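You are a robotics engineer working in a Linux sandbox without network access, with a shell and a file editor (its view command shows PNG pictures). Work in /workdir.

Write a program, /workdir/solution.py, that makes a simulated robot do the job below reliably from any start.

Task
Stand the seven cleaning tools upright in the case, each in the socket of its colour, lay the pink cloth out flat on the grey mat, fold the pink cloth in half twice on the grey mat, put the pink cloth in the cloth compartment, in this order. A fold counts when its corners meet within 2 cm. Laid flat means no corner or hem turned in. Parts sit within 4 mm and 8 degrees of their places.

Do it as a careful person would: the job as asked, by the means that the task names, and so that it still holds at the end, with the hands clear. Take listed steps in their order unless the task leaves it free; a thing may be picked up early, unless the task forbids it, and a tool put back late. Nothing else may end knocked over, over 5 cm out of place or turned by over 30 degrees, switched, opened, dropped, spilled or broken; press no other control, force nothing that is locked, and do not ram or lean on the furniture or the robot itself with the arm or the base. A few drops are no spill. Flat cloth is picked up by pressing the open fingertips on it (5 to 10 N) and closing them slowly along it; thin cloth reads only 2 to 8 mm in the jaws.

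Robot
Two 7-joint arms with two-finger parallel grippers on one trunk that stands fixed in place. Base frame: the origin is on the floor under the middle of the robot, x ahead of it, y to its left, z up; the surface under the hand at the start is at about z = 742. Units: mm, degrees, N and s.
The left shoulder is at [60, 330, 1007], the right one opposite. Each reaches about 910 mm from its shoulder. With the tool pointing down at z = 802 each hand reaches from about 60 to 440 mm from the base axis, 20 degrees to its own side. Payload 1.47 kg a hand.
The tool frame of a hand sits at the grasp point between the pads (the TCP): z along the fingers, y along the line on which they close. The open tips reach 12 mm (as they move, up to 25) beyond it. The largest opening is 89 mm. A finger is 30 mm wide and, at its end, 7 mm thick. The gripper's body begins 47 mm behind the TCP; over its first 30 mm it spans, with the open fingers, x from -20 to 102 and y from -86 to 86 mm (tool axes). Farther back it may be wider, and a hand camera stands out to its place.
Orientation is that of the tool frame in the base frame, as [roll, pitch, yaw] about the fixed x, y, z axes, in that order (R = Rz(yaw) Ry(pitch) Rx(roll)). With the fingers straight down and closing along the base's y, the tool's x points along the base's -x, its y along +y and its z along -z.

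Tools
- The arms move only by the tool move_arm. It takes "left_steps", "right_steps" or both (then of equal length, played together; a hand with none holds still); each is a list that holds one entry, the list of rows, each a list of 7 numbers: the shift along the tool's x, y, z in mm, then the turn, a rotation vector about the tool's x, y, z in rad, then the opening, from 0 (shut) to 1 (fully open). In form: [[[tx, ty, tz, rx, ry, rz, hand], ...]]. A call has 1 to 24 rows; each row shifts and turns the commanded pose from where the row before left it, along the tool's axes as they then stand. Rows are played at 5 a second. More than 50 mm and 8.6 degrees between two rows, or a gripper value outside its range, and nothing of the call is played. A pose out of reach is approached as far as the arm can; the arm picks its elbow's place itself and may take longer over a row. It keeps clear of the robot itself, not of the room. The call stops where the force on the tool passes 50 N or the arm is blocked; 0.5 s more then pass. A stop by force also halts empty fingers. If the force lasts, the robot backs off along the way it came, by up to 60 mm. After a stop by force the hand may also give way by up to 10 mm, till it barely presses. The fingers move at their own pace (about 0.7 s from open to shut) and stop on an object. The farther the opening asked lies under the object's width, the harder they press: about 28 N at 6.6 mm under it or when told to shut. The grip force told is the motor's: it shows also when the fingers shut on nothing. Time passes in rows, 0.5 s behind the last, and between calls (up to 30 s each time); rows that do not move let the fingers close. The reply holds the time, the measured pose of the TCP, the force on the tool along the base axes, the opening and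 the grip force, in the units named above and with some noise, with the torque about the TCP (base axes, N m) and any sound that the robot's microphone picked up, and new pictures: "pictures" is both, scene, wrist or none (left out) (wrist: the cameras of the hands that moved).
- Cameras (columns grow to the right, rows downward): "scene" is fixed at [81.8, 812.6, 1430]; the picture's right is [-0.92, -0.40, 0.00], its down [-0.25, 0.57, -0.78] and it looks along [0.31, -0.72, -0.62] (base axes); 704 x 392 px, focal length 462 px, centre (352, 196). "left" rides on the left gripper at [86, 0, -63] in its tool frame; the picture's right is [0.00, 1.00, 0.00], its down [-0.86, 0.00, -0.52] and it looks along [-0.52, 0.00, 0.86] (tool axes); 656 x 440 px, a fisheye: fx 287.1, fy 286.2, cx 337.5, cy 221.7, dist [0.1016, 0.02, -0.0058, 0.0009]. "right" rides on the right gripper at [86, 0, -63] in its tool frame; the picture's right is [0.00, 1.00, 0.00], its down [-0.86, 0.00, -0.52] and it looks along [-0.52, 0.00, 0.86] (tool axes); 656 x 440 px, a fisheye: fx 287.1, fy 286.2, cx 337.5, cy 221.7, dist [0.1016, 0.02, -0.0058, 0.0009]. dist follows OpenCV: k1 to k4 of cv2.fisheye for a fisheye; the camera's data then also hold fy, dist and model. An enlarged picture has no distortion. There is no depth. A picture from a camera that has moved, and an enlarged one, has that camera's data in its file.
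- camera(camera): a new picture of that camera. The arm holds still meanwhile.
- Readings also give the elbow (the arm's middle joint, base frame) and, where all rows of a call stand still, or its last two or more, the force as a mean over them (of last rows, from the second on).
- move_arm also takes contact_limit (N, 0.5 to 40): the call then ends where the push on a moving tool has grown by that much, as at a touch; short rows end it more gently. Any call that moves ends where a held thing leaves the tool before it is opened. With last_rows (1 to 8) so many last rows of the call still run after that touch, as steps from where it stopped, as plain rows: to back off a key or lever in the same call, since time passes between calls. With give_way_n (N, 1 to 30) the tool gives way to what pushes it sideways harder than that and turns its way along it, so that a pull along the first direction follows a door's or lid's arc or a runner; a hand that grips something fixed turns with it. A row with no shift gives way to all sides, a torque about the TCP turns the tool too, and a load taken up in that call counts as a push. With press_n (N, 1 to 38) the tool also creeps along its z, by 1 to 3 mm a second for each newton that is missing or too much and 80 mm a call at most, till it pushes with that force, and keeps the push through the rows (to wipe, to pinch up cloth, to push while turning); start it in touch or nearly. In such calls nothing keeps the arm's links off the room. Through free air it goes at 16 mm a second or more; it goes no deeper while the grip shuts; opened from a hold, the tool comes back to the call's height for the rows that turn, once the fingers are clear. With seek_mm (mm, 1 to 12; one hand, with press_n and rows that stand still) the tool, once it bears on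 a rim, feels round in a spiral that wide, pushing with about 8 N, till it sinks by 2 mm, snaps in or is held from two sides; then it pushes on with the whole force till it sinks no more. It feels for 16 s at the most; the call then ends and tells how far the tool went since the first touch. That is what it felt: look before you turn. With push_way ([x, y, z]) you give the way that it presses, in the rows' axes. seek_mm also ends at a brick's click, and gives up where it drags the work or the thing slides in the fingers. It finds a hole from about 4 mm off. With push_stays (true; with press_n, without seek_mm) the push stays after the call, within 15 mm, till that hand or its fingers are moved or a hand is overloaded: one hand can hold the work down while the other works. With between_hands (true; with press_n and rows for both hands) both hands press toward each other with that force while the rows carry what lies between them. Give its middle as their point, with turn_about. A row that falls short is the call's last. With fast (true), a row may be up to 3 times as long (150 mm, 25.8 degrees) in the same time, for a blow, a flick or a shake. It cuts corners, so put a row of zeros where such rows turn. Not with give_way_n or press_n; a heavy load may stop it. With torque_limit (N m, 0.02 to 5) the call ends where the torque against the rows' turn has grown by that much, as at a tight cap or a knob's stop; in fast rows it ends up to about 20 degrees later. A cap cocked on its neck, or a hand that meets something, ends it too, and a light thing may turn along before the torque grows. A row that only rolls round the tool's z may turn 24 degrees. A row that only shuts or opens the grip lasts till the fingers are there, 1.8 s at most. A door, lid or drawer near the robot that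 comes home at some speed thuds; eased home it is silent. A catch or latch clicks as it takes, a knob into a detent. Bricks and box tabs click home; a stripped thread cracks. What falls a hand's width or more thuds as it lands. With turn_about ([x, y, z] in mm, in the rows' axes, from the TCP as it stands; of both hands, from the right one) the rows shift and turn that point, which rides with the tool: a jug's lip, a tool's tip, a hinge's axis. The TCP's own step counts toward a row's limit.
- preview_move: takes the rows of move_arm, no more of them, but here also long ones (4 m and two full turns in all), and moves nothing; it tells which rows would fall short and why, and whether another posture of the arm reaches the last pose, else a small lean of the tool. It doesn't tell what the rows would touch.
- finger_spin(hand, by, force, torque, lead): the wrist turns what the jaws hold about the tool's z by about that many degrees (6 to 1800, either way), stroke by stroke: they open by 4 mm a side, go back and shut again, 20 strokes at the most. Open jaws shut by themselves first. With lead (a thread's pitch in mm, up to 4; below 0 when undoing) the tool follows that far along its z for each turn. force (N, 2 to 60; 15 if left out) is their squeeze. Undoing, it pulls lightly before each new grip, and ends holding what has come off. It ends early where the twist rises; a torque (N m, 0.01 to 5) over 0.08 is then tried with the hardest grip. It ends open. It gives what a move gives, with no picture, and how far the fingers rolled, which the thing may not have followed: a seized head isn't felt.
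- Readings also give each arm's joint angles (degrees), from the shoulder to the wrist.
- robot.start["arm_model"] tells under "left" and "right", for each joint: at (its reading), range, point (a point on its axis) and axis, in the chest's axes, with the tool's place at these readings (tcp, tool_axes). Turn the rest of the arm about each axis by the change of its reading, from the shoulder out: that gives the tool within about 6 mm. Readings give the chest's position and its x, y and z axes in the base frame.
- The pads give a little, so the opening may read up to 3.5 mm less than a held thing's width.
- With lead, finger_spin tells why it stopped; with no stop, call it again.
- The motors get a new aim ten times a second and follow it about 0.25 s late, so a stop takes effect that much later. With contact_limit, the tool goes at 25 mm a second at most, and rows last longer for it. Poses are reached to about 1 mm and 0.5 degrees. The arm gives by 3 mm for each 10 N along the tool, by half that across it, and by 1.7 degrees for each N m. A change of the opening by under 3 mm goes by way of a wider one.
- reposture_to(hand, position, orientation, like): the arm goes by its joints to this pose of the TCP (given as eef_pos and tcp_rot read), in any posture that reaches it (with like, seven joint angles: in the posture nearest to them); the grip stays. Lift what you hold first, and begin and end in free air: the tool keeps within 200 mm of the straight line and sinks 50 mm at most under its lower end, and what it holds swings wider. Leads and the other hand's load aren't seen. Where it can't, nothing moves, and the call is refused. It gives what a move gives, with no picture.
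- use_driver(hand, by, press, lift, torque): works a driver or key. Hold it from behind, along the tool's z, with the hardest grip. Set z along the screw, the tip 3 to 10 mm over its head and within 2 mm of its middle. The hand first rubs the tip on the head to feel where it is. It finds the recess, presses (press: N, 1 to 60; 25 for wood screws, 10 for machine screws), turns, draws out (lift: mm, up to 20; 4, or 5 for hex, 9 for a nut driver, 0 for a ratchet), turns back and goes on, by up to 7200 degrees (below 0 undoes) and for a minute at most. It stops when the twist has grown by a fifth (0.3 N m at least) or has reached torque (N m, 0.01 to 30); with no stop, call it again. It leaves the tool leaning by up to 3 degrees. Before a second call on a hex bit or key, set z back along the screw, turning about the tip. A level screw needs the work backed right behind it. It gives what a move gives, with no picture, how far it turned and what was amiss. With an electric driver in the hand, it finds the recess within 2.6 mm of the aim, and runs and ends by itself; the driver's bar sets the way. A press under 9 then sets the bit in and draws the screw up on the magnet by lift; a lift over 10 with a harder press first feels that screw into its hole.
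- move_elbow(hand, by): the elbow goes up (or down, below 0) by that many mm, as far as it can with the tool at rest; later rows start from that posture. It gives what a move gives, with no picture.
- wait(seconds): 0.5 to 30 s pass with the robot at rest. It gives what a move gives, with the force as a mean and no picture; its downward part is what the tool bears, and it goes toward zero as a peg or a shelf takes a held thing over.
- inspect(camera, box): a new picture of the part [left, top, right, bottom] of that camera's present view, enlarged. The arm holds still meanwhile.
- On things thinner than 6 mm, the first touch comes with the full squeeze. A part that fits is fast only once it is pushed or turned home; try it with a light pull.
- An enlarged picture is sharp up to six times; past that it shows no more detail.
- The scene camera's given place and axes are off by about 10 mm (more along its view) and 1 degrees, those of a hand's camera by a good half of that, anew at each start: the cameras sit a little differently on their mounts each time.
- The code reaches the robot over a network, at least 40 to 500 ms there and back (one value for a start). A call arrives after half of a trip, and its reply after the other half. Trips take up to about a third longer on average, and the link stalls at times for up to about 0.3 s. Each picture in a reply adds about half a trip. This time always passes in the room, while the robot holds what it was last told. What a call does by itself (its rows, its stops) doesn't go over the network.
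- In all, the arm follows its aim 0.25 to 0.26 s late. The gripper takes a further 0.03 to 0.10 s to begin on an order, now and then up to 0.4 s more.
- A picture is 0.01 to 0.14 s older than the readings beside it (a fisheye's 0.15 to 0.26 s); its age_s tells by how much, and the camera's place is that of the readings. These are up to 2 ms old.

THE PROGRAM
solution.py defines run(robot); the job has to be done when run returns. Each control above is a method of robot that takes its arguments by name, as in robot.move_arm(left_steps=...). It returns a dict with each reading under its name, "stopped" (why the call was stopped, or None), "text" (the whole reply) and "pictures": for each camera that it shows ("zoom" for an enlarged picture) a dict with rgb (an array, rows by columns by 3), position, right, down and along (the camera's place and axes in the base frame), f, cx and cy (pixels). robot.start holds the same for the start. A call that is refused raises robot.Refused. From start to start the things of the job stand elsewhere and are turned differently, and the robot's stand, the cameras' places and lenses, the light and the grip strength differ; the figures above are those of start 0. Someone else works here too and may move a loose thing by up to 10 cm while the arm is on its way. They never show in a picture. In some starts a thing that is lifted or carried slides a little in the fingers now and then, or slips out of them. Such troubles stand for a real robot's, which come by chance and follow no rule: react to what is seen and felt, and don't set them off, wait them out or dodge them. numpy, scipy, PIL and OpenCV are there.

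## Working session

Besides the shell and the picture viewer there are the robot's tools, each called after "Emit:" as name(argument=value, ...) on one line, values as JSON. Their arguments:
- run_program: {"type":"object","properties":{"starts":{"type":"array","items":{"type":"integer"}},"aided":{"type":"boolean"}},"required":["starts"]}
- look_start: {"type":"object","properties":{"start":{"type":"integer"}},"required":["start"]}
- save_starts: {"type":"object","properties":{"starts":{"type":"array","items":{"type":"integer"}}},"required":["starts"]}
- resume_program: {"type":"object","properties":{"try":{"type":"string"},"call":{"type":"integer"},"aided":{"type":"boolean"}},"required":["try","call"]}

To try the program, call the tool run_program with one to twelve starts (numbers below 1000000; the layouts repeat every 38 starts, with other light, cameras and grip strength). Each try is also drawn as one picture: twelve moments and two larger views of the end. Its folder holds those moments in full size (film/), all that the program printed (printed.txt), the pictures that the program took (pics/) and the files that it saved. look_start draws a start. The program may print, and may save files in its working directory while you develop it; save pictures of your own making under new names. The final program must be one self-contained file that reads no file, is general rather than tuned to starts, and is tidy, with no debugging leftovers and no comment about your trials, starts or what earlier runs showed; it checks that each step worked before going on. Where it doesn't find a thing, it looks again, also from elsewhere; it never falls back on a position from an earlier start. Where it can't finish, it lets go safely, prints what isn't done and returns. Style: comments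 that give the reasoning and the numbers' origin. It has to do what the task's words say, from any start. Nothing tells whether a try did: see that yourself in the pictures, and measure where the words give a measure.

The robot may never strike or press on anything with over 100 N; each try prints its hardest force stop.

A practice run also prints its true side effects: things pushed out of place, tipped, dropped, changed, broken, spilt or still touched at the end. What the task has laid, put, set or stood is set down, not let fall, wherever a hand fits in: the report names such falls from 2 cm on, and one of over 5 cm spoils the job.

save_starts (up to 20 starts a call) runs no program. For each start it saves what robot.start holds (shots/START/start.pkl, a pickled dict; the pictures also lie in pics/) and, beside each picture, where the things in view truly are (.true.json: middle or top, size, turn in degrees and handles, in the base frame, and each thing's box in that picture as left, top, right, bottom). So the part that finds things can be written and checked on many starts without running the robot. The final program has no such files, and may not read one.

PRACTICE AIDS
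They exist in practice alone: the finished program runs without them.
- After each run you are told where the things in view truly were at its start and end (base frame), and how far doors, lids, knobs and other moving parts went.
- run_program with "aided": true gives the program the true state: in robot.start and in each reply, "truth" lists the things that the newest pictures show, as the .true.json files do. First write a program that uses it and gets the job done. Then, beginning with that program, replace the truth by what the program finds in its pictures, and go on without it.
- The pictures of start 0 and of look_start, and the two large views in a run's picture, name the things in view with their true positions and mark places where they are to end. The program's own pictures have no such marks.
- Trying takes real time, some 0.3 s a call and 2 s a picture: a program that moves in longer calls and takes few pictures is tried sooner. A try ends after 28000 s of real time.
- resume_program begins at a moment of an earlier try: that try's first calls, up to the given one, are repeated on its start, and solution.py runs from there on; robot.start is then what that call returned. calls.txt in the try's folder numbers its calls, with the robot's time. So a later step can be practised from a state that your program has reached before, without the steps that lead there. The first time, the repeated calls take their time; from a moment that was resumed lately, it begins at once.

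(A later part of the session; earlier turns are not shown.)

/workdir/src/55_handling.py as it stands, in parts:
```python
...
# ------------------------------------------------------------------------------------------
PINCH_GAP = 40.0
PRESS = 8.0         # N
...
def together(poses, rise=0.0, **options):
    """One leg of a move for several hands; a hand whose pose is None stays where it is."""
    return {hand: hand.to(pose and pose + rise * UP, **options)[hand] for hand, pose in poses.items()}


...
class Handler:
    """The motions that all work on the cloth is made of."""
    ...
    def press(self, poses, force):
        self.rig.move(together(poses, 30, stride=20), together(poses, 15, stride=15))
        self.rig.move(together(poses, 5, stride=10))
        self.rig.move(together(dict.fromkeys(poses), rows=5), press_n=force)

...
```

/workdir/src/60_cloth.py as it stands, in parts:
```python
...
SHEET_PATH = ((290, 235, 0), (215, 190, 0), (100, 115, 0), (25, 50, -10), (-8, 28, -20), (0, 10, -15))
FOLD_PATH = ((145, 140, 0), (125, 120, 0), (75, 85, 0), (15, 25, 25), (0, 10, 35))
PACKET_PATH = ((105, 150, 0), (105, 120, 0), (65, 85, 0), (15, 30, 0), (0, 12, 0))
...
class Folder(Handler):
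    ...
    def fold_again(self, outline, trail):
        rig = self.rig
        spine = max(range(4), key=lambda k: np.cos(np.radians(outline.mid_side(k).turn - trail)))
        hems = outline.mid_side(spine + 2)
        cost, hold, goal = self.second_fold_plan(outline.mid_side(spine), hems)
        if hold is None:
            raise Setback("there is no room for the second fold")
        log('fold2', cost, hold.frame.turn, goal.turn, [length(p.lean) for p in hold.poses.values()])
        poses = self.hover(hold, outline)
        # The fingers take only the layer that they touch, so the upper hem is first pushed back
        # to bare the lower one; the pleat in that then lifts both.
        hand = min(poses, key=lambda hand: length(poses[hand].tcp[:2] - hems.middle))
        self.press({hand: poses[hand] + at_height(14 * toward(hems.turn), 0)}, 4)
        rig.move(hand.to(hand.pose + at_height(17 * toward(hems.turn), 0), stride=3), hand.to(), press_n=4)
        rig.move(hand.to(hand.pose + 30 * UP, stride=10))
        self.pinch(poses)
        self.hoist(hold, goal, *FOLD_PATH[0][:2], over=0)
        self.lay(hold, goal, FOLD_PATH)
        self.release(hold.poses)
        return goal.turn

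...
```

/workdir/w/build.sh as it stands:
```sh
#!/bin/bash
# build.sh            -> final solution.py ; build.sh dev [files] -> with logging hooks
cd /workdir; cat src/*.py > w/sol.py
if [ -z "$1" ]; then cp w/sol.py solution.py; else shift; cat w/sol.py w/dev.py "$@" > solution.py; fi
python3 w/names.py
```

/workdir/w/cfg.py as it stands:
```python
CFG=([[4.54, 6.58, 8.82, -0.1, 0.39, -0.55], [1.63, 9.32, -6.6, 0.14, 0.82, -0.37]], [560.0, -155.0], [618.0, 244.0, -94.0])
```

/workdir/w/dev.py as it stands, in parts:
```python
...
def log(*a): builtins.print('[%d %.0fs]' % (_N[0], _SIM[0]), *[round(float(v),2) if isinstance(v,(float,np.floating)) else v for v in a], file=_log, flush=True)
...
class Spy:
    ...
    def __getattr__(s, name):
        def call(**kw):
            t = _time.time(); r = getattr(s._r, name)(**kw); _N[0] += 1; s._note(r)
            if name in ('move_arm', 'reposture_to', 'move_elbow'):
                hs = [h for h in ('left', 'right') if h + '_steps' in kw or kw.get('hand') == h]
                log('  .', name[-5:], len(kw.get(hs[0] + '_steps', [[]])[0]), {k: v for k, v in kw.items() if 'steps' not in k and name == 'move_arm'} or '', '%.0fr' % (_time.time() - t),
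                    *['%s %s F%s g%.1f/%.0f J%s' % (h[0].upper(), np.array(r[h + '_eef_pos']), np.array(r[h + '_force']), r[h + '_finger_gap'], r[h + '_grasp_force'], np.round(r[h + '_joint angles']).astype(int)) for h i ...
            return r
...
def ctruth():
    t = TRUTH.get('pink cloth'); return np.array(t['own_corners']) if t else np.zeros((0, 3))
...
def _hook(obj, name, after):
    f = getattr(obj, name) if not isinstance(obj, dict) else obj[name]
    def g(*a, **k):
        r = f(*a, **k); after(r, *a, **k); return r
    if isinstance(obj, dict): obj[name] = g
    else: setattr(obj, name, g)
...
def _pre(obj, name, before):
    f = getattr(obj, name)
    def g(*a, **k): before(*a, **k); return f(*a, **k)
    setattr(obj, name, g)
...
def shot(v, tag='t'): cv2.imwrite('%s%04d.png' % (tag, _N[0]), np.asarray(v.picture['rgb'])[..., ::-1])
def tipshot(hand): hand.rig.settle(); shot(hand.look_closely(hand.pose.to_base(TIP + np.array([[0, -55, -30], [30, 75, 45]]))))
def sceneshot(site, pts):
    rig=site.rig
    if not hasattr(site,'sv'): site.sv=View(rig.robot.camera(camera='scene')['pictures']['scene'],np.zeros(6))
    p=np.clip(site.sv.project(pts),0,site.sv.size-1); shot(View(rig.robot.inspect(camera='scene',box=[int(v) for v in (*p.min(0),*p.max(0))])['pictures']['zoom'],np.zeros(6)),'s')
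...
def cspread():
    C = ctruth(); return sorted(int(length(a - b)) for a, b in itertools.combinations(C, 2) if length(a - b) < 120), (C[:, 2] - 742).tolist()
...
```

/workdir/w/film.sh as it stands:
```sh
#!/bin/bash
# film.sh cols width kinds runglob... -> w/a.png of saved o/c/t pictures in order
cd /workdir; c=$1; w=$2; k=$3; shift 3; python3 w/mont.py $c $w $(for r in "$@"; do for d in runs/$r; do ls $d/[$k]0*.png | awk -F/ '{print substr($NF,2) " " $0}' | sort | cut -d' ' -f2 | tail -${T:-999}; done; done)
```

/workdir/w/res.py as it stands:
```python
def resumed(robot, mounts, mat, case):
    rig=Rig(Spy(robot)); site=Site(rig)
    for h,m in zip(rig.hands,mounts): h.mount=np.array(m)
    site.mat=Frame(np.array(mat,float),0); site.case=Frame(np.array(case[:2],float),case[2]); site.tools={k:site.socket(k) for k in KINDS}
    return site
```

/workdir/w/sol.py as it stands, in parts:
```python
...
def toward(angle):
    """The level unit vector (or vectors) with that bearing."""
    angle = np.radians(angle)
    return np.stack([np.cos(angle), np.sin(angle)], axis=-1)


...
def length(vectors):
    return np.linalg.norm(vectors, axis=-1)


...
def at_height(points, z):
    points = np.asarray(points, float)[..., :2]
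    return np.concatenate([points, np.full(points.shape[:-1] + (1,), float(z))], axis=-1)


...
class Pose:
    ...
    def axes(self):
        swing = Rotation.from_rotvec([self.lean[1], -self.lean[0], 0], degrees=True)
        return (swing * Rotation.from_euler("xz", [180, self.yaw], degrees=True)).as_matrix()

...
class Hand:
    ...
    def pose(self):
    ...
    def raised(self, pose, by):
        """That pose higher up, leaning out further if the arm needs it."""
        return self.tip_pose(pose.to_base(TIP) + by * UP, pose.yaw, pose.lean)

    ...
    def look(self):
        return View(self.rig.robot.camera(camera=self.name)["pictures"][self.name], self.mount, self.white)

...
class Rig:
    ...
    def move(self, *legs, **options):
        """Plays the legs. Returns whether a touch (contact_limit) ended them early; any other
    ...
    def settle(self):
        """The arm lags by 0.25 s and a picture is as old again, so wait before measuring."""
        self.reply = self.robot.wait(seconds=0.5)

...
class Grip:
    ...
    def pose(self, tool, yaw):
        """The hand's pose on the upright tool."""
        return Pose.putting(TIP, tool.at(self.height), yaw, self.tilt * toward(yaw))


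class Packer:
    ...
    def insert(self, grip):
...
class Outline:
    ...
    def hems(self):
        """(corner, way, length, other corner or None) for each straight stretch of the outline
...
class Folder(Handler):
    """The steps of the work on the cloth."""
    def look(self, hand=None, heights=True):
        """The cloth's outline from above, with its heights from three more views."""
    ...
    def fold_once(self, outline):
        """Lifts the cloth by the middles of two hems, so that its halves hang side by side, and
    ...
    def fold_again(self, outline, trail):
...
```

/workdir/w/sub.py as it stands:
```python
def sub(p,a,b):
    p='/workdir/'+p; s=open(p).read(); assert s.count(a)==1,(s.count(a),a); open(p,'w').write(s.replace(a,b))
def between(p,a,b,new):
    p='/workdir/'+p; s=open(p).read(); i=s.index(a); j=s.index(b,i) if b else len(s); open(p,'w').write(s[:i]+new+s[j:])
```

View /workdir/w/a.png

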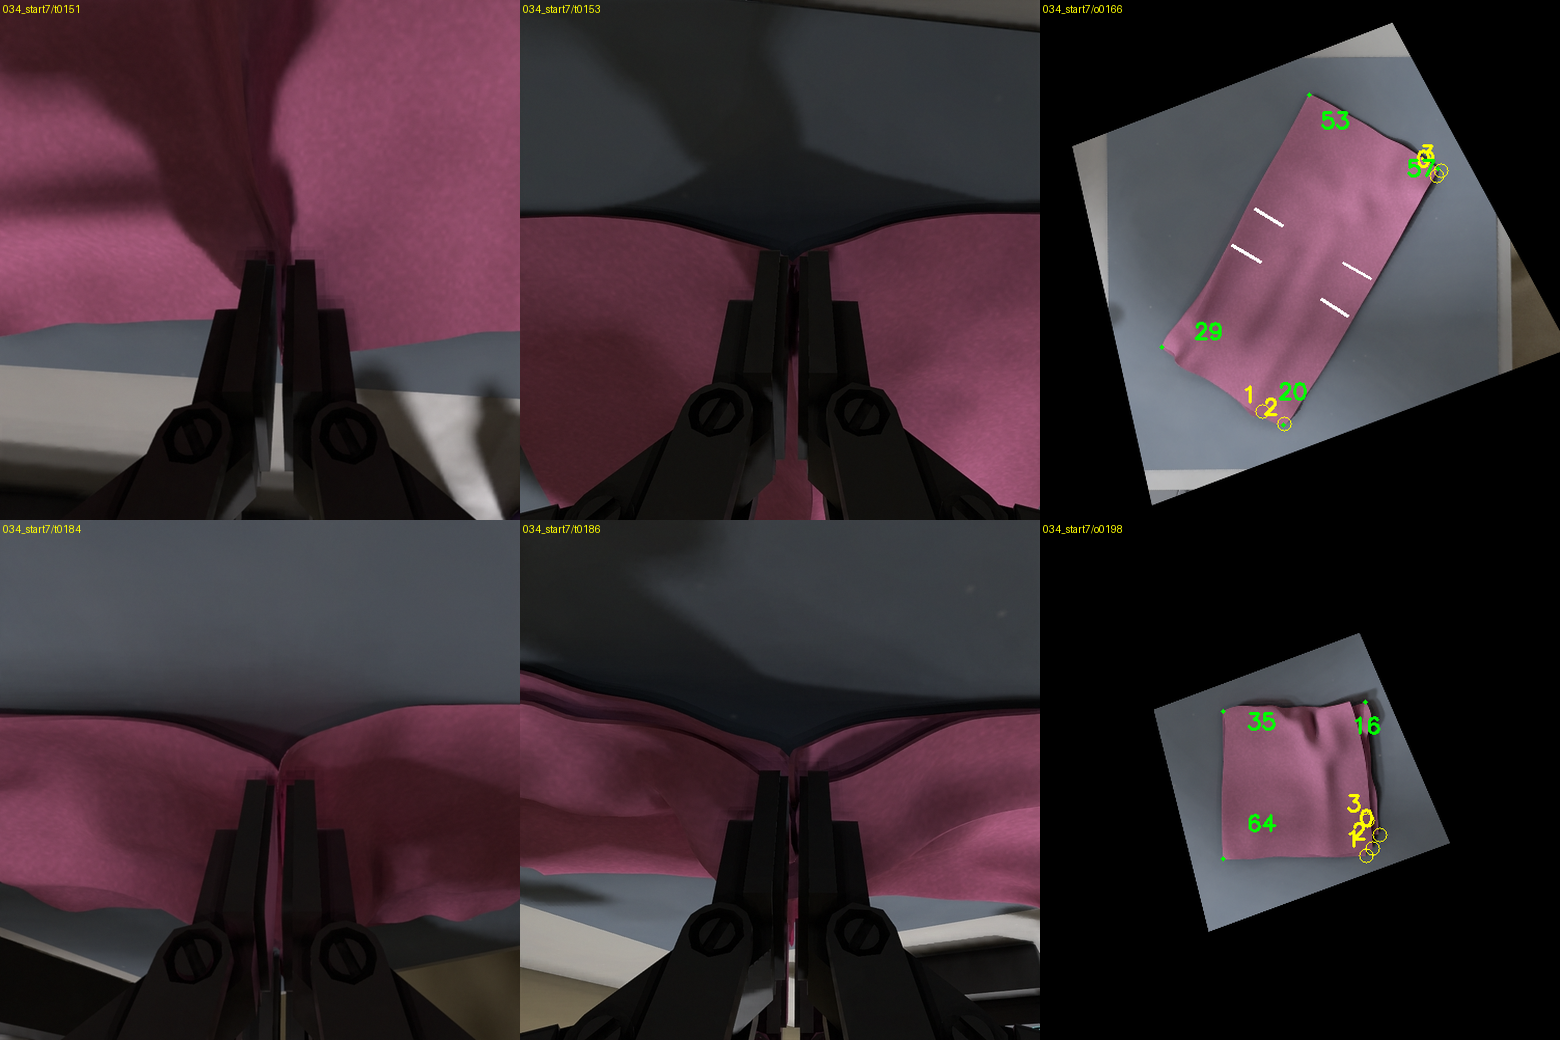

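```bash
cd /workdir; cat >> w/dev.py <<'E'
def stage(site, name, hands=None, pic=False):
    rig = site.rig; hands = hands or rig.hands
    if pic:
        T = np.array([h.tip for h in hands]); sceneshot(site, np.r_[T + [120, 120, 20], T - [120, 120, -20], at_height(T + [120, 120, 0], 742), at_height(T - [120, 120, 0], 742)])
    else: rig.robot.camera(camera='scene')
    C = ctruth(); log('STAGE', name, cspread()[0], 'top', TRUTH['pink cloth']['top_z'] - 742, *[h.name[0] + str(length(C - h.tip).astype(int)) for h in hands], (C - [0, 0, 742]).astype(int).tolist())
E
python3 - <<'E'
import sys; sys.path.insert(0,'w')
from sub import *
sub('w/dev.py',"'%s %s F%s g%.1f/%.0f J%s' % (h[0].upper(), np.array(r[h + '_eef_pos']), np.array(r[h + '_force']),","'%s %s F%s%s g%.1f/%.0f J%s' % (h[0].upper(), np.array(r[h + '_eef_pos']), np.array(r[h + '_force']), ' M%s rot%s' % (np.rint(100 * np.array(r[h + '_moment']) @ Rotation.from_euler('xyz', r[h + '_tcp_rot'], degrees=True).as_matrix()).astype(int), np.degrees(np.arcsin(Rotation.from_euler('xyz', r[h + '_tcp_rot'], degrees=True).as_matrix()[2, :2]))) if 'press_n' in kw else '',")
sub('src/55_handling.py',"rows=5), press_n=force)","rows=8), press_n=force)")
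E
cat > w/exp11.py <<'E'
def _ap(r,s,poses,*a,**k):
    stage(s.site,'pinched')
    for h in poses:
        v=h.look(); pickle.dump(dict(pic={k: x for k, x in v.picture.items() if k != 'rgb'}, png=cv2.imencode('.png', v.picture['rgb'])[1], position=v.position, axes=v.axes, tip=h.tip, yaw=h.pose.yaw, truth=ctruth()), open('p%04d.pkl' % _N[0], 'wb')); shot(v,'c')
_hook(Handler,'pinch',_ap)
_pre(Handler,'lay',lambda s,hold,*a:(s.rig.settle(),stage(s.site,'hang',list(hold.poses),True)))
_hook(Handler,'lay',lambda r,s,hold,*a:(stage(s.site,'laid',list(hold.poses),True),[tipshot(h) for h in hold.poses]))
def release(self,hands):
    poses = {hand: hand.pose for hand in hands}
    drawn = {hand: hand.raised(pose + -28 * pose.axes[:, 2], 6) for hand, pose in poses.items()}
    self.rig.move(together(poses, 6, gap=20, rows=3)); stage(self.site,'opened',list(hands)); [tipshot(h) for h in hands]
    self.rig.move(together(drawn, stride=10)); stage(self.site,'drawn',list(hands)); [tipshot(h) for h in hands]
    self.rig.move(together({hand: hand.raised(pose, 90) for hand, pose in drawn.items()})); stage(self.site,'up',list(hands),True)
Handler.release=release
def run(robot):
    site=resumed(robot,*CFG); f=Folder(site); rig=site.rig
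    try:
        o=f.look(heights=False); log('FLAT',o.quad,o.sides)
        t=f.fold_once(o); o=f.look(heights=False); log('ONCE',t,cspread(),o.sides,o.missing)
        t=f.fold_again(o,t); o=f.look(heights=False); log('TWICE',t,cspread(),o.sides,o.missing)
    except Exception:
        log(traceback.format_exc())
E
w/build.sh dev w/cfg.py w/res.py w/exp11.py; cat w/sum.sh
```

```text
#!/bin/bash
cd /workdir; date; for d in runs/$1*; do echo == $d; grep -v -E "\]   \.|^  |outline|^$|Traceback|mount|\] mat ${2:+|$2}" $d/log.txt | cut -c1-${W:-170} | tr '\n' ';'; echo; done
```

Emit:
resume_program(try="034_start7", call=138, aided=true)

```text
start 7: the program ran to its end; ended at 454 s after 111 calls; force stops 0; side effects: none; picture: runs/035_start7/film.png
truly, at the start (base frame, mm): black kit case middle [618.0, 244.0, 755.0], turned -94.0 degrees; blue screen spray middle [405.0, 447.0, 788.0], turned 42.0 degrees; red air duster middle [441.0, 161.0, 792.0], turned -107.0 degrees; purple dropper bottle middle [427.0, 94.0, 779.0], turned -81.0 degrees; yellow keyboard brush middle [385.0, 283.0, 783.0], turned -88.0 degrees; green gel pot middle [462.0, 235.0, 768.0], turned 141.0 degrees; orange swab tube middle [383.0, 205.0, 782.0], turned 174.0 degrees; teal lens pen middle [472.0, 94.0, 778.0], turned 41.0 degrees; pink cloth middle [587.0, -113.0, 760.0], its own corners [[494.0, -69.0, 757.0], [564.0, -99.0, 743.0], [570.0, -166.0, 765.0], [652.0, -12.0, 743.0]], 32% lying open; grey mat top [560.0, -155.0, 742.0], turned -90.0 degrees; cloth compartment top [615.0, 189.0, 746.0], turned -94.0 degrees
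truly, at the end (base frame, mm): black kit case middle [618.0, 244.0, 755.0], turned -94.0 degrees; blue screen spray middle [405.0, 447.0, 788.0], turned 42.0 degrees; red air duster middle [441.0, 161.0, 792.0], turned -107.0 degrees; purple dropper bottle middle [427.0, 94.0, 779.0], turned -81.0 degrees; yellow keyboard brush middle [385.0, 283.0, 783.0], turned -88.0 degrees; green gel pot middle [462.0, 235.0, 768.0], turned 141.0 degrees; orange swab tube middle [383.0, 205.0, 782.0], turned 174.0 degrees; teal lens pen middle [472.0, 94.0, 778.0], turned 41.0 degrees; pink cloth middle [531.0, -108.0, 754.0], its own corners [[473.0, -189.0, 747.0], [470.0, -79.0, 743.0], [465.0, -178.0, 744.0], [492.0, -190.0, 744.0]], 30% lying open; grey mat top [560.0, -155.0, 742.0], turned -90.0 degrees; cloth compartment top [615.0, 189.0, 746.0], turned -94.0 degrees; light switch rocker middle [886.0, -330.0, 1143.0], turned to 7.0 degrees (shut -7.0, open 7.0)
truly, parts that move: light switch rocker turns from -7 (shut) to 7 (open) degrees: 7 at the start, 7 to 7 on the way, 7 at the end
```

```bash
cd /workdir; grep -E "STAGE|ONCE|TWICE|FLAT|press_n|fold|Trace|Error" runs/035*/log.txt | sed -E 's/J\[[^]]*\]//g; s/ +/ /g; s/, /,/g; s/\[ /[/g' | cut -c1-230
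```

```text
[7 278s] FLAT [[433.4 -292.7]
[7 278s] fold1 4.1 184.22 240.0 [np.float64(0.0),np.float64(11.999999999999998)]
[16 301s] . e_arm 8 {'press_n': 8.0} 3r L [552.5 -22.5 769.9] F[-2.3 3. 7.2] M[-18 -13 4] rot[11.8 -0.4] g39.9/0 R [571.5 -267.6 767.6] F[-4.1 -0.3 8.1] M[-17 -5 -1] rot[0.2 0.2] g40.9/2 
[17 309s] . e_arm 10 {'press_n': 8.0} 18r L [550.1 -23.5 770.7] F[-4. 0. 10.5] M[-13 -10 -6] rot[11.9 -0.6] g4.6/5 R [568.3 -267.7 768.2] F[-1.5 0.4 8. ] M[-9 2 0] rot[0. -0.5] g3.9/5 
[23 314s] STAGE pinched [] top 39.0 l[273 108 136 287] r[121 288 292 123] [[686,-262,5],[652,7,9],[416,-18,1],[448,-293,1]]
[29 322s] STAGE hang [27,42] top 152.0 r[125 291 292 125] l[273 113 143 290] [[633,-280,15],[399,-145,35],[401,-171,1],[640,-307,15]]
[32 330s] STAGE laid [17,49] top 22.0 r[120 281 292 125] l[271 95 140 288] [[640,-275,1],[422,-113,1],[406,-160,1],[653,-286,1]]
[38 336s] STAGE opened [17,49] top 18.0 r[120 282 292 125] l[271 95 141 288] [[640,-275,1],[422,-113,1],[406,-160,1],[653,-286,1]]
[44 343s] STAGE drawn [17,49] top 14.0 r[138 280 293 143] l[287 115 160 303] [[640,-275,1],[422,-113,1],[406,-160,1],[653,-286,1]]
[50 349s] STAGE up [17,49] top 14.0 r[182 305 316 186] l[310 170 202 324] [[640,-275,1],[422,-113,1],[406,-160,1],[653,-286,1]]
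[57 361s] ONCE 240.0 ([17,49],[1.0,1.0,1.0,1.0]) [136.5 284.9 156.2 283.2] [3.7 0.9 5.6 6.2]
[57 361s] fold2 1.07 -207.42 -180.0 [np.float64(12.0),np.float64(12.000000000000002)]
[66 383s] . e_arm 8 {'press_n': 4} 3r R [542.3 -198. 770.7] F[-1.3 -1.2 2.8] M[9 7 0] rot[-12. -0.2] g39.8/0 
[67 385s] . e_arm 7 {'press_n': 4} 4r R [550.7 -182.8 770.6] F[-1.3 -1.2 3.7] M[6 5 4] rot[-12. -0.1] g39.8/0 
[71 392s] . e_arm 8 {'press_n': 8.0} 5r L [586.5 -111.9 770.1] F[-1.2 1.5 8.3] M[14 11 -2] rot[-12. 0.2] g40.8/0 R [533.7 -210.8 768.5] F[-2.6 -2.7 7.8] M[-5 12 -1] rot[-11.9 -0. ] g40.3/1 
[72 401s] . e_arm 10 {'press_n': 8.0} 22r L [582.7 -110.9 771. ] F[-3.1 1.7 8.7] M[4 5 -3] rot[-11.9 0.2] g3.5/22 R [531. -209.1 769.5] F[-2.1 2.3 7.3] M[-7 3 2] rot[-12.3 -0.1] g3.3/3 
[78 406s] STAGE pinched [5,43] top 49.0 l[166 152 157 163] r[127 147 122 122] [[641,-266,1],[432,-101,1],[430,-144,1],[636,-265,2]]
[84 415s] STAGE hang [9,15,15,101,102,107] top 159.0 l[165 140 156 153] r[136 173 122 120] [[429,-172,6],[470,-79,5],[423,-175,20],[432,-173,21]]
[87 422s] STAGE laid [14,19,29,98,110,113] top 35.0 l[158 117 156 146] r[112 155 120 94] [[473,-189,7],[470,-79,1],[465,-177,3],[492,-190,2]]
[93 428s] STAGE opened [14,19,29,99,111,113] top 33.0 l[159 116 157 147] r[114 155 122 95] [[473,-190,5],[470,-79,1],[465,-178,2],[492,-190,2]]
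[99 434s] STAGE drawn [13,19,29,99,110,113] top 34.0 l[179 135 178 168] r[131 174 140 114] [[473,-189,5],[470,-79,1],[465,-178,2],[492,-190,2]]
[105 441s] STAGE up [13,19,29,99,110,113] top 34.0 l[212 181 213 204] r[182 217 190 171] [[473,-189,5],[470,-79,1],[465,-178,2],[492,-190,2]]
[111 452s] TWICE -180.0 ([13,19,29,99,110,113],[5.0,1.0,2.0,2.0]) [128.1 136.5 166.5 184.8] [2.8 1.3 14.4 13.5]
```

```bash
cd /workdir; ls runs/035_start7/*.png | xargs -n1 basename | tr '\n' ' '; d=runs/035_start7; python3 w/mont.py 4 420 $d/o0007.png $d/t0020.png $d/t0022.png $d/c0024.png $d/c0025.png $d/s0029.png $d/s0032.png $d/o0057.png
```

```text
c0024.png c0025.png c0079.png c0080.png film.png o0007.png o0057.png o0111.png s0029.png s0032.png s0050.png s0084.png s0087.png s0105.png t0020.png t0022.png t0034.png t0036.png t0040.png t0042.png t0046.png t0048.png t0075.png t0077.png t0089.png t0091.png t0095.png t0097.png t0101.png t0103.png 
```

View /workdir/w/a.png

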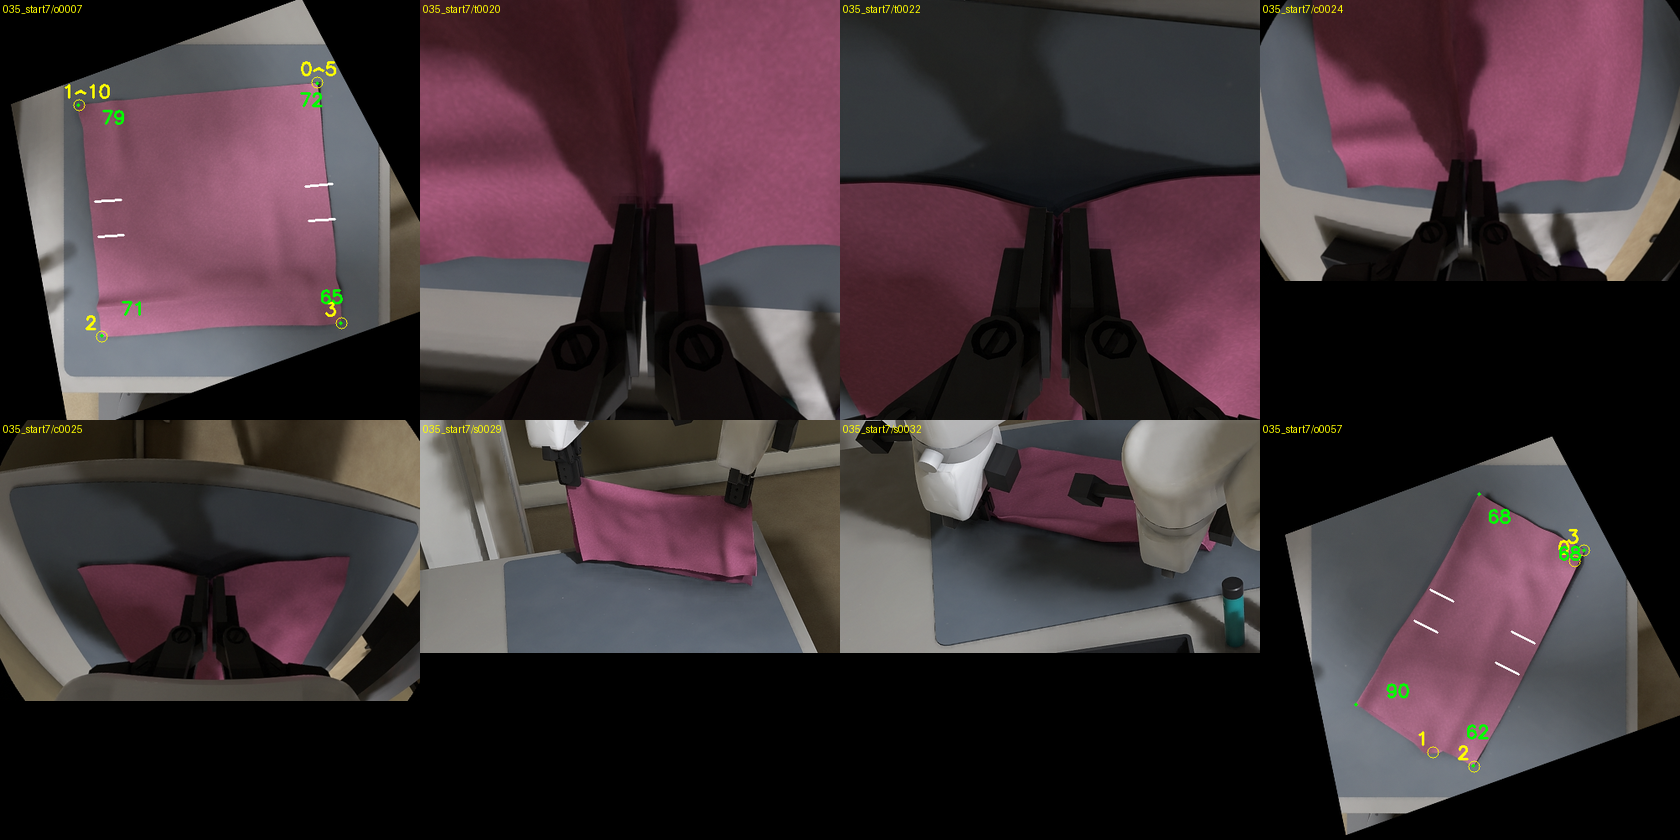

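```bash
cd /workdir; d=runs/035_start7; python3 w/mont.py 4 420 $d/c0079.png $d/c0080.png $d/s0084.png $d/s0105.png $d/t0089.png $d/t0091.png $d/t0101.png $d/t0103.png
```

```text
(no output)
```

View /workdir/w/a.png

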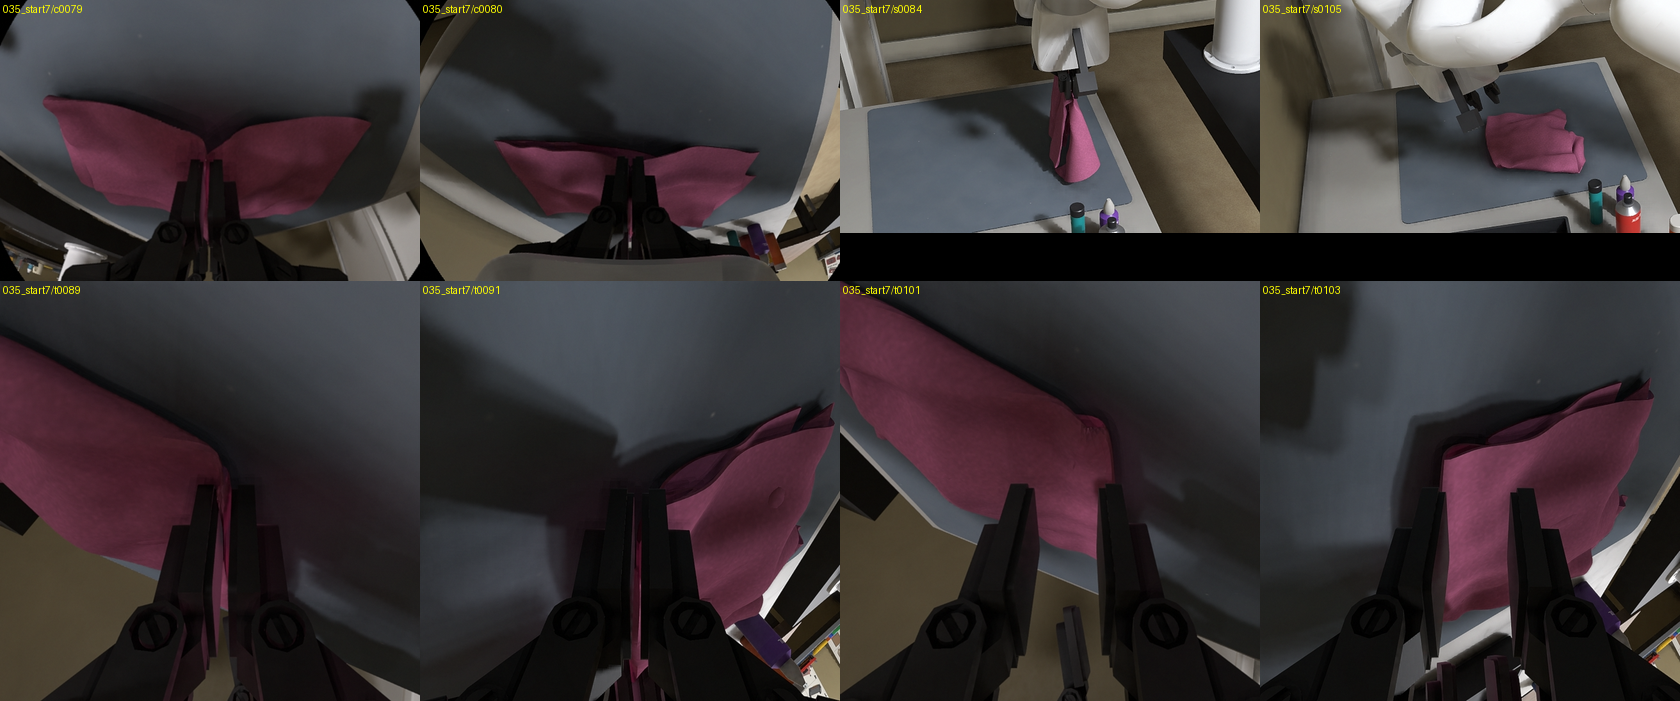

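```bash
cd /workdir; grep -v "   \." runs/028_start7/log.txt | cut -c1-200; ls runs/028_start7/*.png | xargs -n1 basename | tr '\n' ' '; python3 w/mont.py 4 420 runs/034_start7/s0188.png runs/028_start7/[so]0*.png; cat w/exp10.py
```

```text
[7 361s] outline area 0.53 open 0.51 top 761.0 truth [[419, -115, 759], [622, -274, 761], [625, -291, 750], [419, -116, 754]]
[15 377s] swept [[424.0, -116.0, 761.0], [621.0, -270.0, 761.0], [625.0, -290.0, 751.0], [424.0, -117.0, 758.0]]
[23 400s] drift [array([ 0.5, -3.2,  2.4]), array([3.9, 1.7, 2.1])]
[28 404s] PAIR 8 [(4.1, 22.4), (3.2, 2.3)]
[31 409s] hang [[593.0, -235.0, 762.0], [649.0, -243.0, 774.0], [630.0, -244.0, 757.0], [590.0, -231.0, 753.0]]
[39 430s] outline area 0.27 open 0.26 top 768.0 truth [[559, -223, 743], [576, -211, 767], [585, -227, 765], [587, -231, 743]]
[39 430s] TWICE (np.float64(34.3), [[559.0, -223.0, 743.0], [576.0, -211.0, 767.0], [585.0, -227.0, 765.0], [587.0, -231.0, 743.0]])
film.png o0007.png o0039.png s0015.png t0027.png t0028.png t0031.png def corner_pose(h,p,inward,tilt,gap,yaw):
    """outer corner of the fingertips on p"""
    s=np.sign(np.cos(np.radians(yaw-inward)))
    return Pose.putting(np.array([-15*s,0,finger_reach(gap)]),at_height(p,MAT_Z),yaw,tilt*toward(inward))
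def pair_pinch(site,P,gap,press):
    rig=site.rig
    legs=lambda rise=None,**k: both(rig,lambda h:h.to(None if rise is None else P[h]+rise*UP,**k))
    for h in P: site.travel(h,P[h]+40*UP,gap)
    rig.move(legs(15,stride=20)); rig.move(legs(5,stride=10)); rig.move(legs(rows=6),press_n=press)
    rig.move(legs(gap=0,rows=8),legs(rows=2),press_n=press); log('drift',[h.pose.tcp-P[h].tcp for h in P])
    rig.move(legs(10,stride=5)); rig.move(legs(30,stride=15)); rig.settle()
    for h in P: shot(h.look_closely(h.pose.to_base(TIP + np.array([[0, -65, -30], [45, 85, 55]]))))
    log('PAIR',press,[(h.gap,h.reading('grasp_force')) for h in P])
    return legs
def run(robot):
    site=resumed(robot,*CFG); rig=site.rig; f=Folder(site); L,R=rig.hands; M=site.mat.middle
    try:
        q=f.look(R).quad; mids=(q+np.roll(q,-1,0))/2; i=np.argmax(mids@toward(50)); a,b=mids[i],mids[i-2]; across=bearing(a-b); d=toward(across)
        if SWEEP:
            p=corner_pose(R,b+10*d,across,0,40,across-180); site.travel(R,p+30*UP,40); rig.move(R.to(p+5*UP,stride=15)); rig.move(R.to(rows=4),press_n=4)
            rig.move(R.to(R.pose+at_height(SWEEP*d,0),stride=3),R.to(rows=1),press_n=4); rig.move(R.to(R.pose+30*UP,stride=10)); rig.settle(); shot(R.look(),'s'); log('swept',ctruth().tolist())
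        P={L:corner_pose(L,a-5*d,across+180,TILT,40,across),R:corner_pose(R,b+2*d,across,TILT,40,across-180)}
        pair_pinch(site,P,40,PRESSN)
        OFF[:]=0,-180; laydown(site,M,60,-30,(TILT,TILT),3); rig.rest(L)
        o=f.look(R); log('TWICE',spread_of())
    except Exception:
        log(traceback.format_exc()); rig.robot.wait(seconds=1); rig.robot.camera(camera='scene')
```

View /workdir/w/a.png

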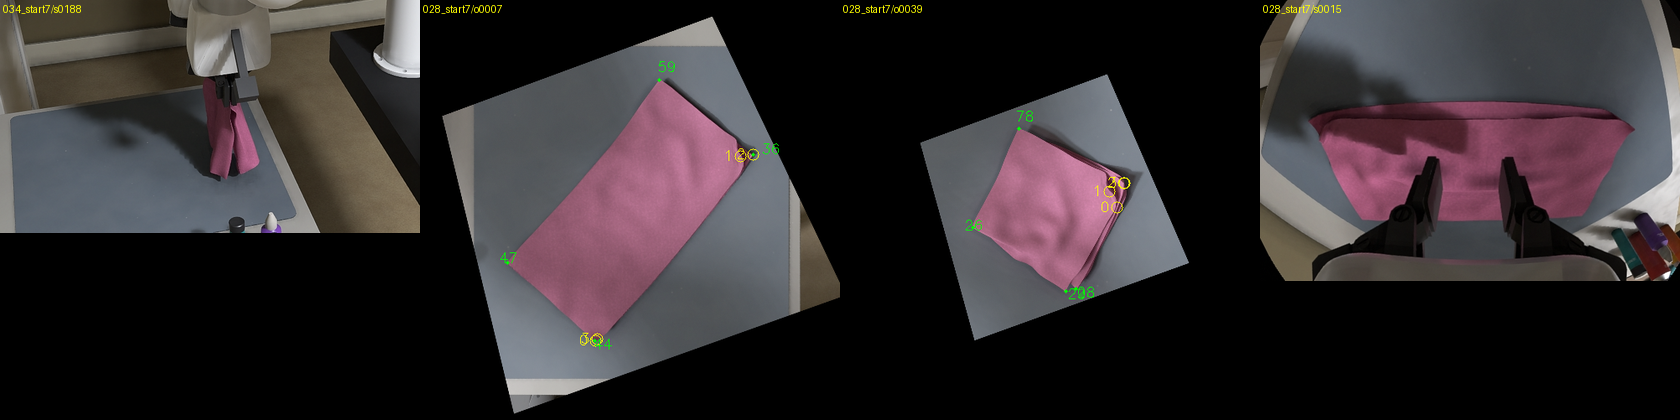

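```bash
cd /workdir; python3 - <<'E'
import sys; sys.path.insert(0,'w')
from sub import *
sub('src/55_handling.py',"PINCH_GAP = 40.0","PINCH_GAP = 54.0")
sub('src/60_cloth.py',"FOLD_PATH = ((145, 140, 0), (125, 120, 0), (75, 85, 0), (15, 25, 25), (0, 10, 35))","FOLD_PATH = ((205, 140, 0), (185, 112, 0), (130, 72, 0), (65, 30, 20), (0, 10, 35))")
sub('src/60_cloth.py',"at_height(14 * toward(hems.turn), 0)}, 4)","at_height(45 * toward(hems.turn), 0)}, 4)")
sub('src/60_cloth.py',"at_height(17 * toward(hems.turn), 0), stride=3)","at_height(15 * toward(hems.turn), 0), stride=3)")
E
cat > w/exp11.py <<'E'
def keep(h,tag='p'):
    v=h.look(); pickle.dump(dict(pic={k: x for k, x in v.picture.items() if k != 'rgb'}, png=cv2.imencode('.png', v.picture['rgb'])[1], position=v.position, axes=v.axes, tip=h.tip, yaw=h.pose.yaw, truth=ctruth()), open(tag+'%04d.pkl' % _N[0], 'wb')); shot(v,'c')
def _ap(r,s,poses,*a,**k):
    for h in poses: keep(h)
    stage(s.site,'pinched')
_hook(Handler,'pinch',_ap)
_pre(Handler,'pinch',lambda s,poses,*a,**k:(s.rig.settle(),keep(s.rig.right),stage(s.site,'before')))
_pre(Handler,'lay',lambda s,hold,*a:(s.rig.settle(),stage(s.site,'hang',None,True)))
_hook(Handler,'lay',lambda r,s,hold,*a:(stage(s.site,'laid'),[tipshot(h) for h in hold.poses]))
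def run(robot):
    site=resumed(robot,*CFG); f=Folder(site); rig=site.rig
    try:
        o=f.look(heights=False); log('FLAT',ctruth().tolist(),o.sides)
        t=f.fold_once(o); o=f.look(heights=False); log('ONCE',t,cspread(),o.sides,o.missing)
        t=f.fold_again(o,t); o=f.look(heights=False); log('TWICE',t,cspread(),o.sides,o.missing,ctruth().tolist())
    except Exception:
        log(traceback.format_exc())
E
cat > w/st.sh <<'E'
#!/bin/bash
cd /workdir; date; grep -E "STAGE|ONCE|TWICE|FLAT|STOW|fold|Trace|Error|Setback|Slipped${2:+|$2}" runs/$1*/log.txt | sed -E 's/J\[[^]]*\]//g; s/np.float64//g; s/([0-9]\.[0-9])[0-9]+/\1/g; s/\.0([],])/\1/g; s/ +/ /g; s/, /,/g; s/\[ /[/g' | cut -c1-230
E
chmod +x w/st.sh; w/build.sh dev w/cfg.py w/res.py w/exp11.py
```

```text
(no output)
```

Emit:
resume_program(try="034_start7", call=138, aided=true)

```text
start 7: the program ran to its end; ended at 439 s after 91 calls; force stops 0; side effects: none; picture: runs/036_start7/film.png
truly, at the start (base frame, mm): black kit case middle [618.0, 244.0, 755.0], turned -94.0 degrees; blue screen spray middle [405.0, 447.0, 788.0], turned 42.0 degrees; red air duster middle [441.0, 161.0, 792.0], turned -107.0 degrees; purple dropper bottle middle [427.0, 94.0, 779.0], turned -81.0 degrees; yellow keyboard brush middle [385.0, 283.0, 783.0], turned -88.0 degrees; green gel pot middle [462.0, 235.0, 768.0], turned 141.0 degrees; orange swab tube middle [383.0, 205.0, 782.0], turned 174.0 degrees; teal lens pen middle [472.0, 94.0, 778.0], turned 41.0 degrees; pink cloth middle [587.0, -113.0, 760.0], its own corners [[494.0, -69.0, 757.0], [564.0, -99.0, 743.0], [570.0, -166.0, 765.0], [652.0, -12.0, 743.0]], 32% lying open; grey mat top [560.0, -155.0, 742.0],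 turned -90.0 degrees; cloth compartment top [615.0, 189.0, 746.0], turned -94.0 degrees
truly, at the end (base frame, mm): black kit case middle [618.0, 244.0, 755.0], turned -94.0 degrees; blue screen spray middle [405.0, 447.0, 788.0], turned 42.0 degrees; red air duster middle [441.0, 161.0, 792.0], turned -107.0 degrees; purple dropper bottle middle [427.0, 94.0, 779.0], turned -81.0 degrees; yellow keyboard brush middle [385.0, 283.0, 783.0], turned -88.0 degrees; green gel pot middle [462.0, 235.0, 768.0], turned 141.0 degrees; orange swab tube middle [383.0, 205.0, 782.0], turned 174.0 degrees; teal lens pen middle [472.0, 94.0, 778.0], turned 41.0 degrees; pink cloth middle [529.0, -135.0, 747.0], its own corners [[475.0, -68.0, 743.0], [476.0, -70.0, 756.0], [432.0, -105.0, 744.0], [436.0, -107.0, 743.0]], 27% lying open; grey mat top [560.0, -155.0, 742.0], turned -90.0 degrees; cloth compartment top [615.0, 189.0, 746.0], turned -94.0 degrees; light switch rocker middle [886.0, -330.0, 1143.0], turned to 7.0 degrees (shut -7.0, open 7.0)
truly, parts that move: light switch rocker turns from -7 (shut) to 7 (open) degrees: 7 at the start, 7 to 7 on the way, 7 at the end
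```

```bash
cd /workdir; w/st.sh 036 "press_n.: 8"; w/film.sh 5 340 ocs '036*'
```

```text
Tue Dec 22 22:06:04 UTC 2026
[7 278s] FLAT [[705,-263,747],[678,5,752],[416,-18,743],[432,-292,743]] [274.9 272.3 266.5 275.1]
[7 278s] fold1 4.6 4.2 50.0 [(0.0),(12.0)]
[16 296s] STAGE before [] top 13.0 l[303 144 150 312] r[152 312 310 150] [[705,-263,5],[678,5,10],[416,-18,1],[432,-292,1]]
[19 303s] . e_arm 8 {'press_n': 8.0} 4r L [552.3 -23.6 767.7] F[-1.9 2.9 6.9] M[-21 -14 3] rot[12. 0.] g54.5/1 R [570.8 -267.3 765.6] F[-3. 0.3 8.9] M[-19 5 -1] rot[0. -0.] g54.5/2 
[20 312s] . e_arm 10 {'press_n': 8.0} 17r L [551.8 -24.3 770.9] F[0.1 -1. 8.2] M[-3 -5 -2] rot[12.4 -0.7] g6.2/3 R [568.5 -268.1 768.3] F[-2. 1. 8.] M[-4 3 0] rot[-0.1 -0.1] g4.3/3 
[28 317s] STAGE pinched [] top 39.0 l[272 108 110 273] r[121 288 292 122] [[685,-262,5],[652,7,9],[446,-2,1],[446,-278,1]]
[32 325s] STAGE hang [14,18] top 151.0 l[271 112 117 277] r[124 290 292 124] [[744,-119,13],[541,57,33],[532,48,27],[738,-136,13]]
[36 335s] STAGE laid [4,6] top 24.0 l[272 112 113 274] r[125 291 292 125] [[688,-190,6],[468,-27,11],[467,-26,5],[690,-192,2]]
[47 353s] ONCE 50.0 ([4,6],[6,11,5,2]) [145.3 279.3 121.9 279.2] [3.3 2.7 5.2 2.5]
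[47 353s] fold2 1.7 142.9 180.0 [(20.0),(12.0)]
[62 382s] STAGE before [8,11] top 26.0 l[151 149 159 159] r[190 183 193 198] [[683,-189,6],[469,-35,11],[467,-26,5],[690,-192,2]]
[65 389s] . e_arm 8 {'press_n': 8.0} 7r L [571.8 -117.5 768.2] F[-1. 3.3 7.5] M[15 11 -3] rot[-11.8 0.1] g54.3/2 R [509.1 -200.1 769.2] F[-3.2 -2.1 8. ] M[-14 13 -1] rot[-19.9 -0.1] g52.3/3 
[66 398s] . e_arm 10 {'press_n': 8.0} 33r L [569.9 -117.1 770.7] F[-0.1 1.2 8.1] M[2 6 0] rot[-12.2 0.3] g4.8/3 R [507.1 -199.6 771.5] F[0.3 1.5 7.6] M[-5 -2 3] rot[-20.2 -0.6] g6.8/4 
[74 403s] STAGE pinched [26,32] top 54.0 l[106 103 129 137] r[147 144 161 165] [[655,-175,9],[489,-52,12],[466,-40,5],[673,-201,2]]
[77 411s] STAGE hang [7,43,54,56,77,80] top 165.0 l[112 107 149 149] r[153 145 158 160] [[403,-67,32],[360,-74,36],[419,-111,1],[425,-107,2]]
[80 419s] STAGE laid [4,14,55,56,56,58] top 34.0 l[110 108 155 152] r[152 149 168 164] [[475,-68,1],[477,-70,15],[432,-105,2],[436,-107,1]]
[91 437s] TWICE 180.0 ([4,13,55,56,56,57],[1,14,2,1]) [143.5 141.6 171.9 134.2] [4.4 4.8 10.5 17.3] [[475,-68,743],[476,-70,756],[432,-105,744],[436,-107,743]]
```

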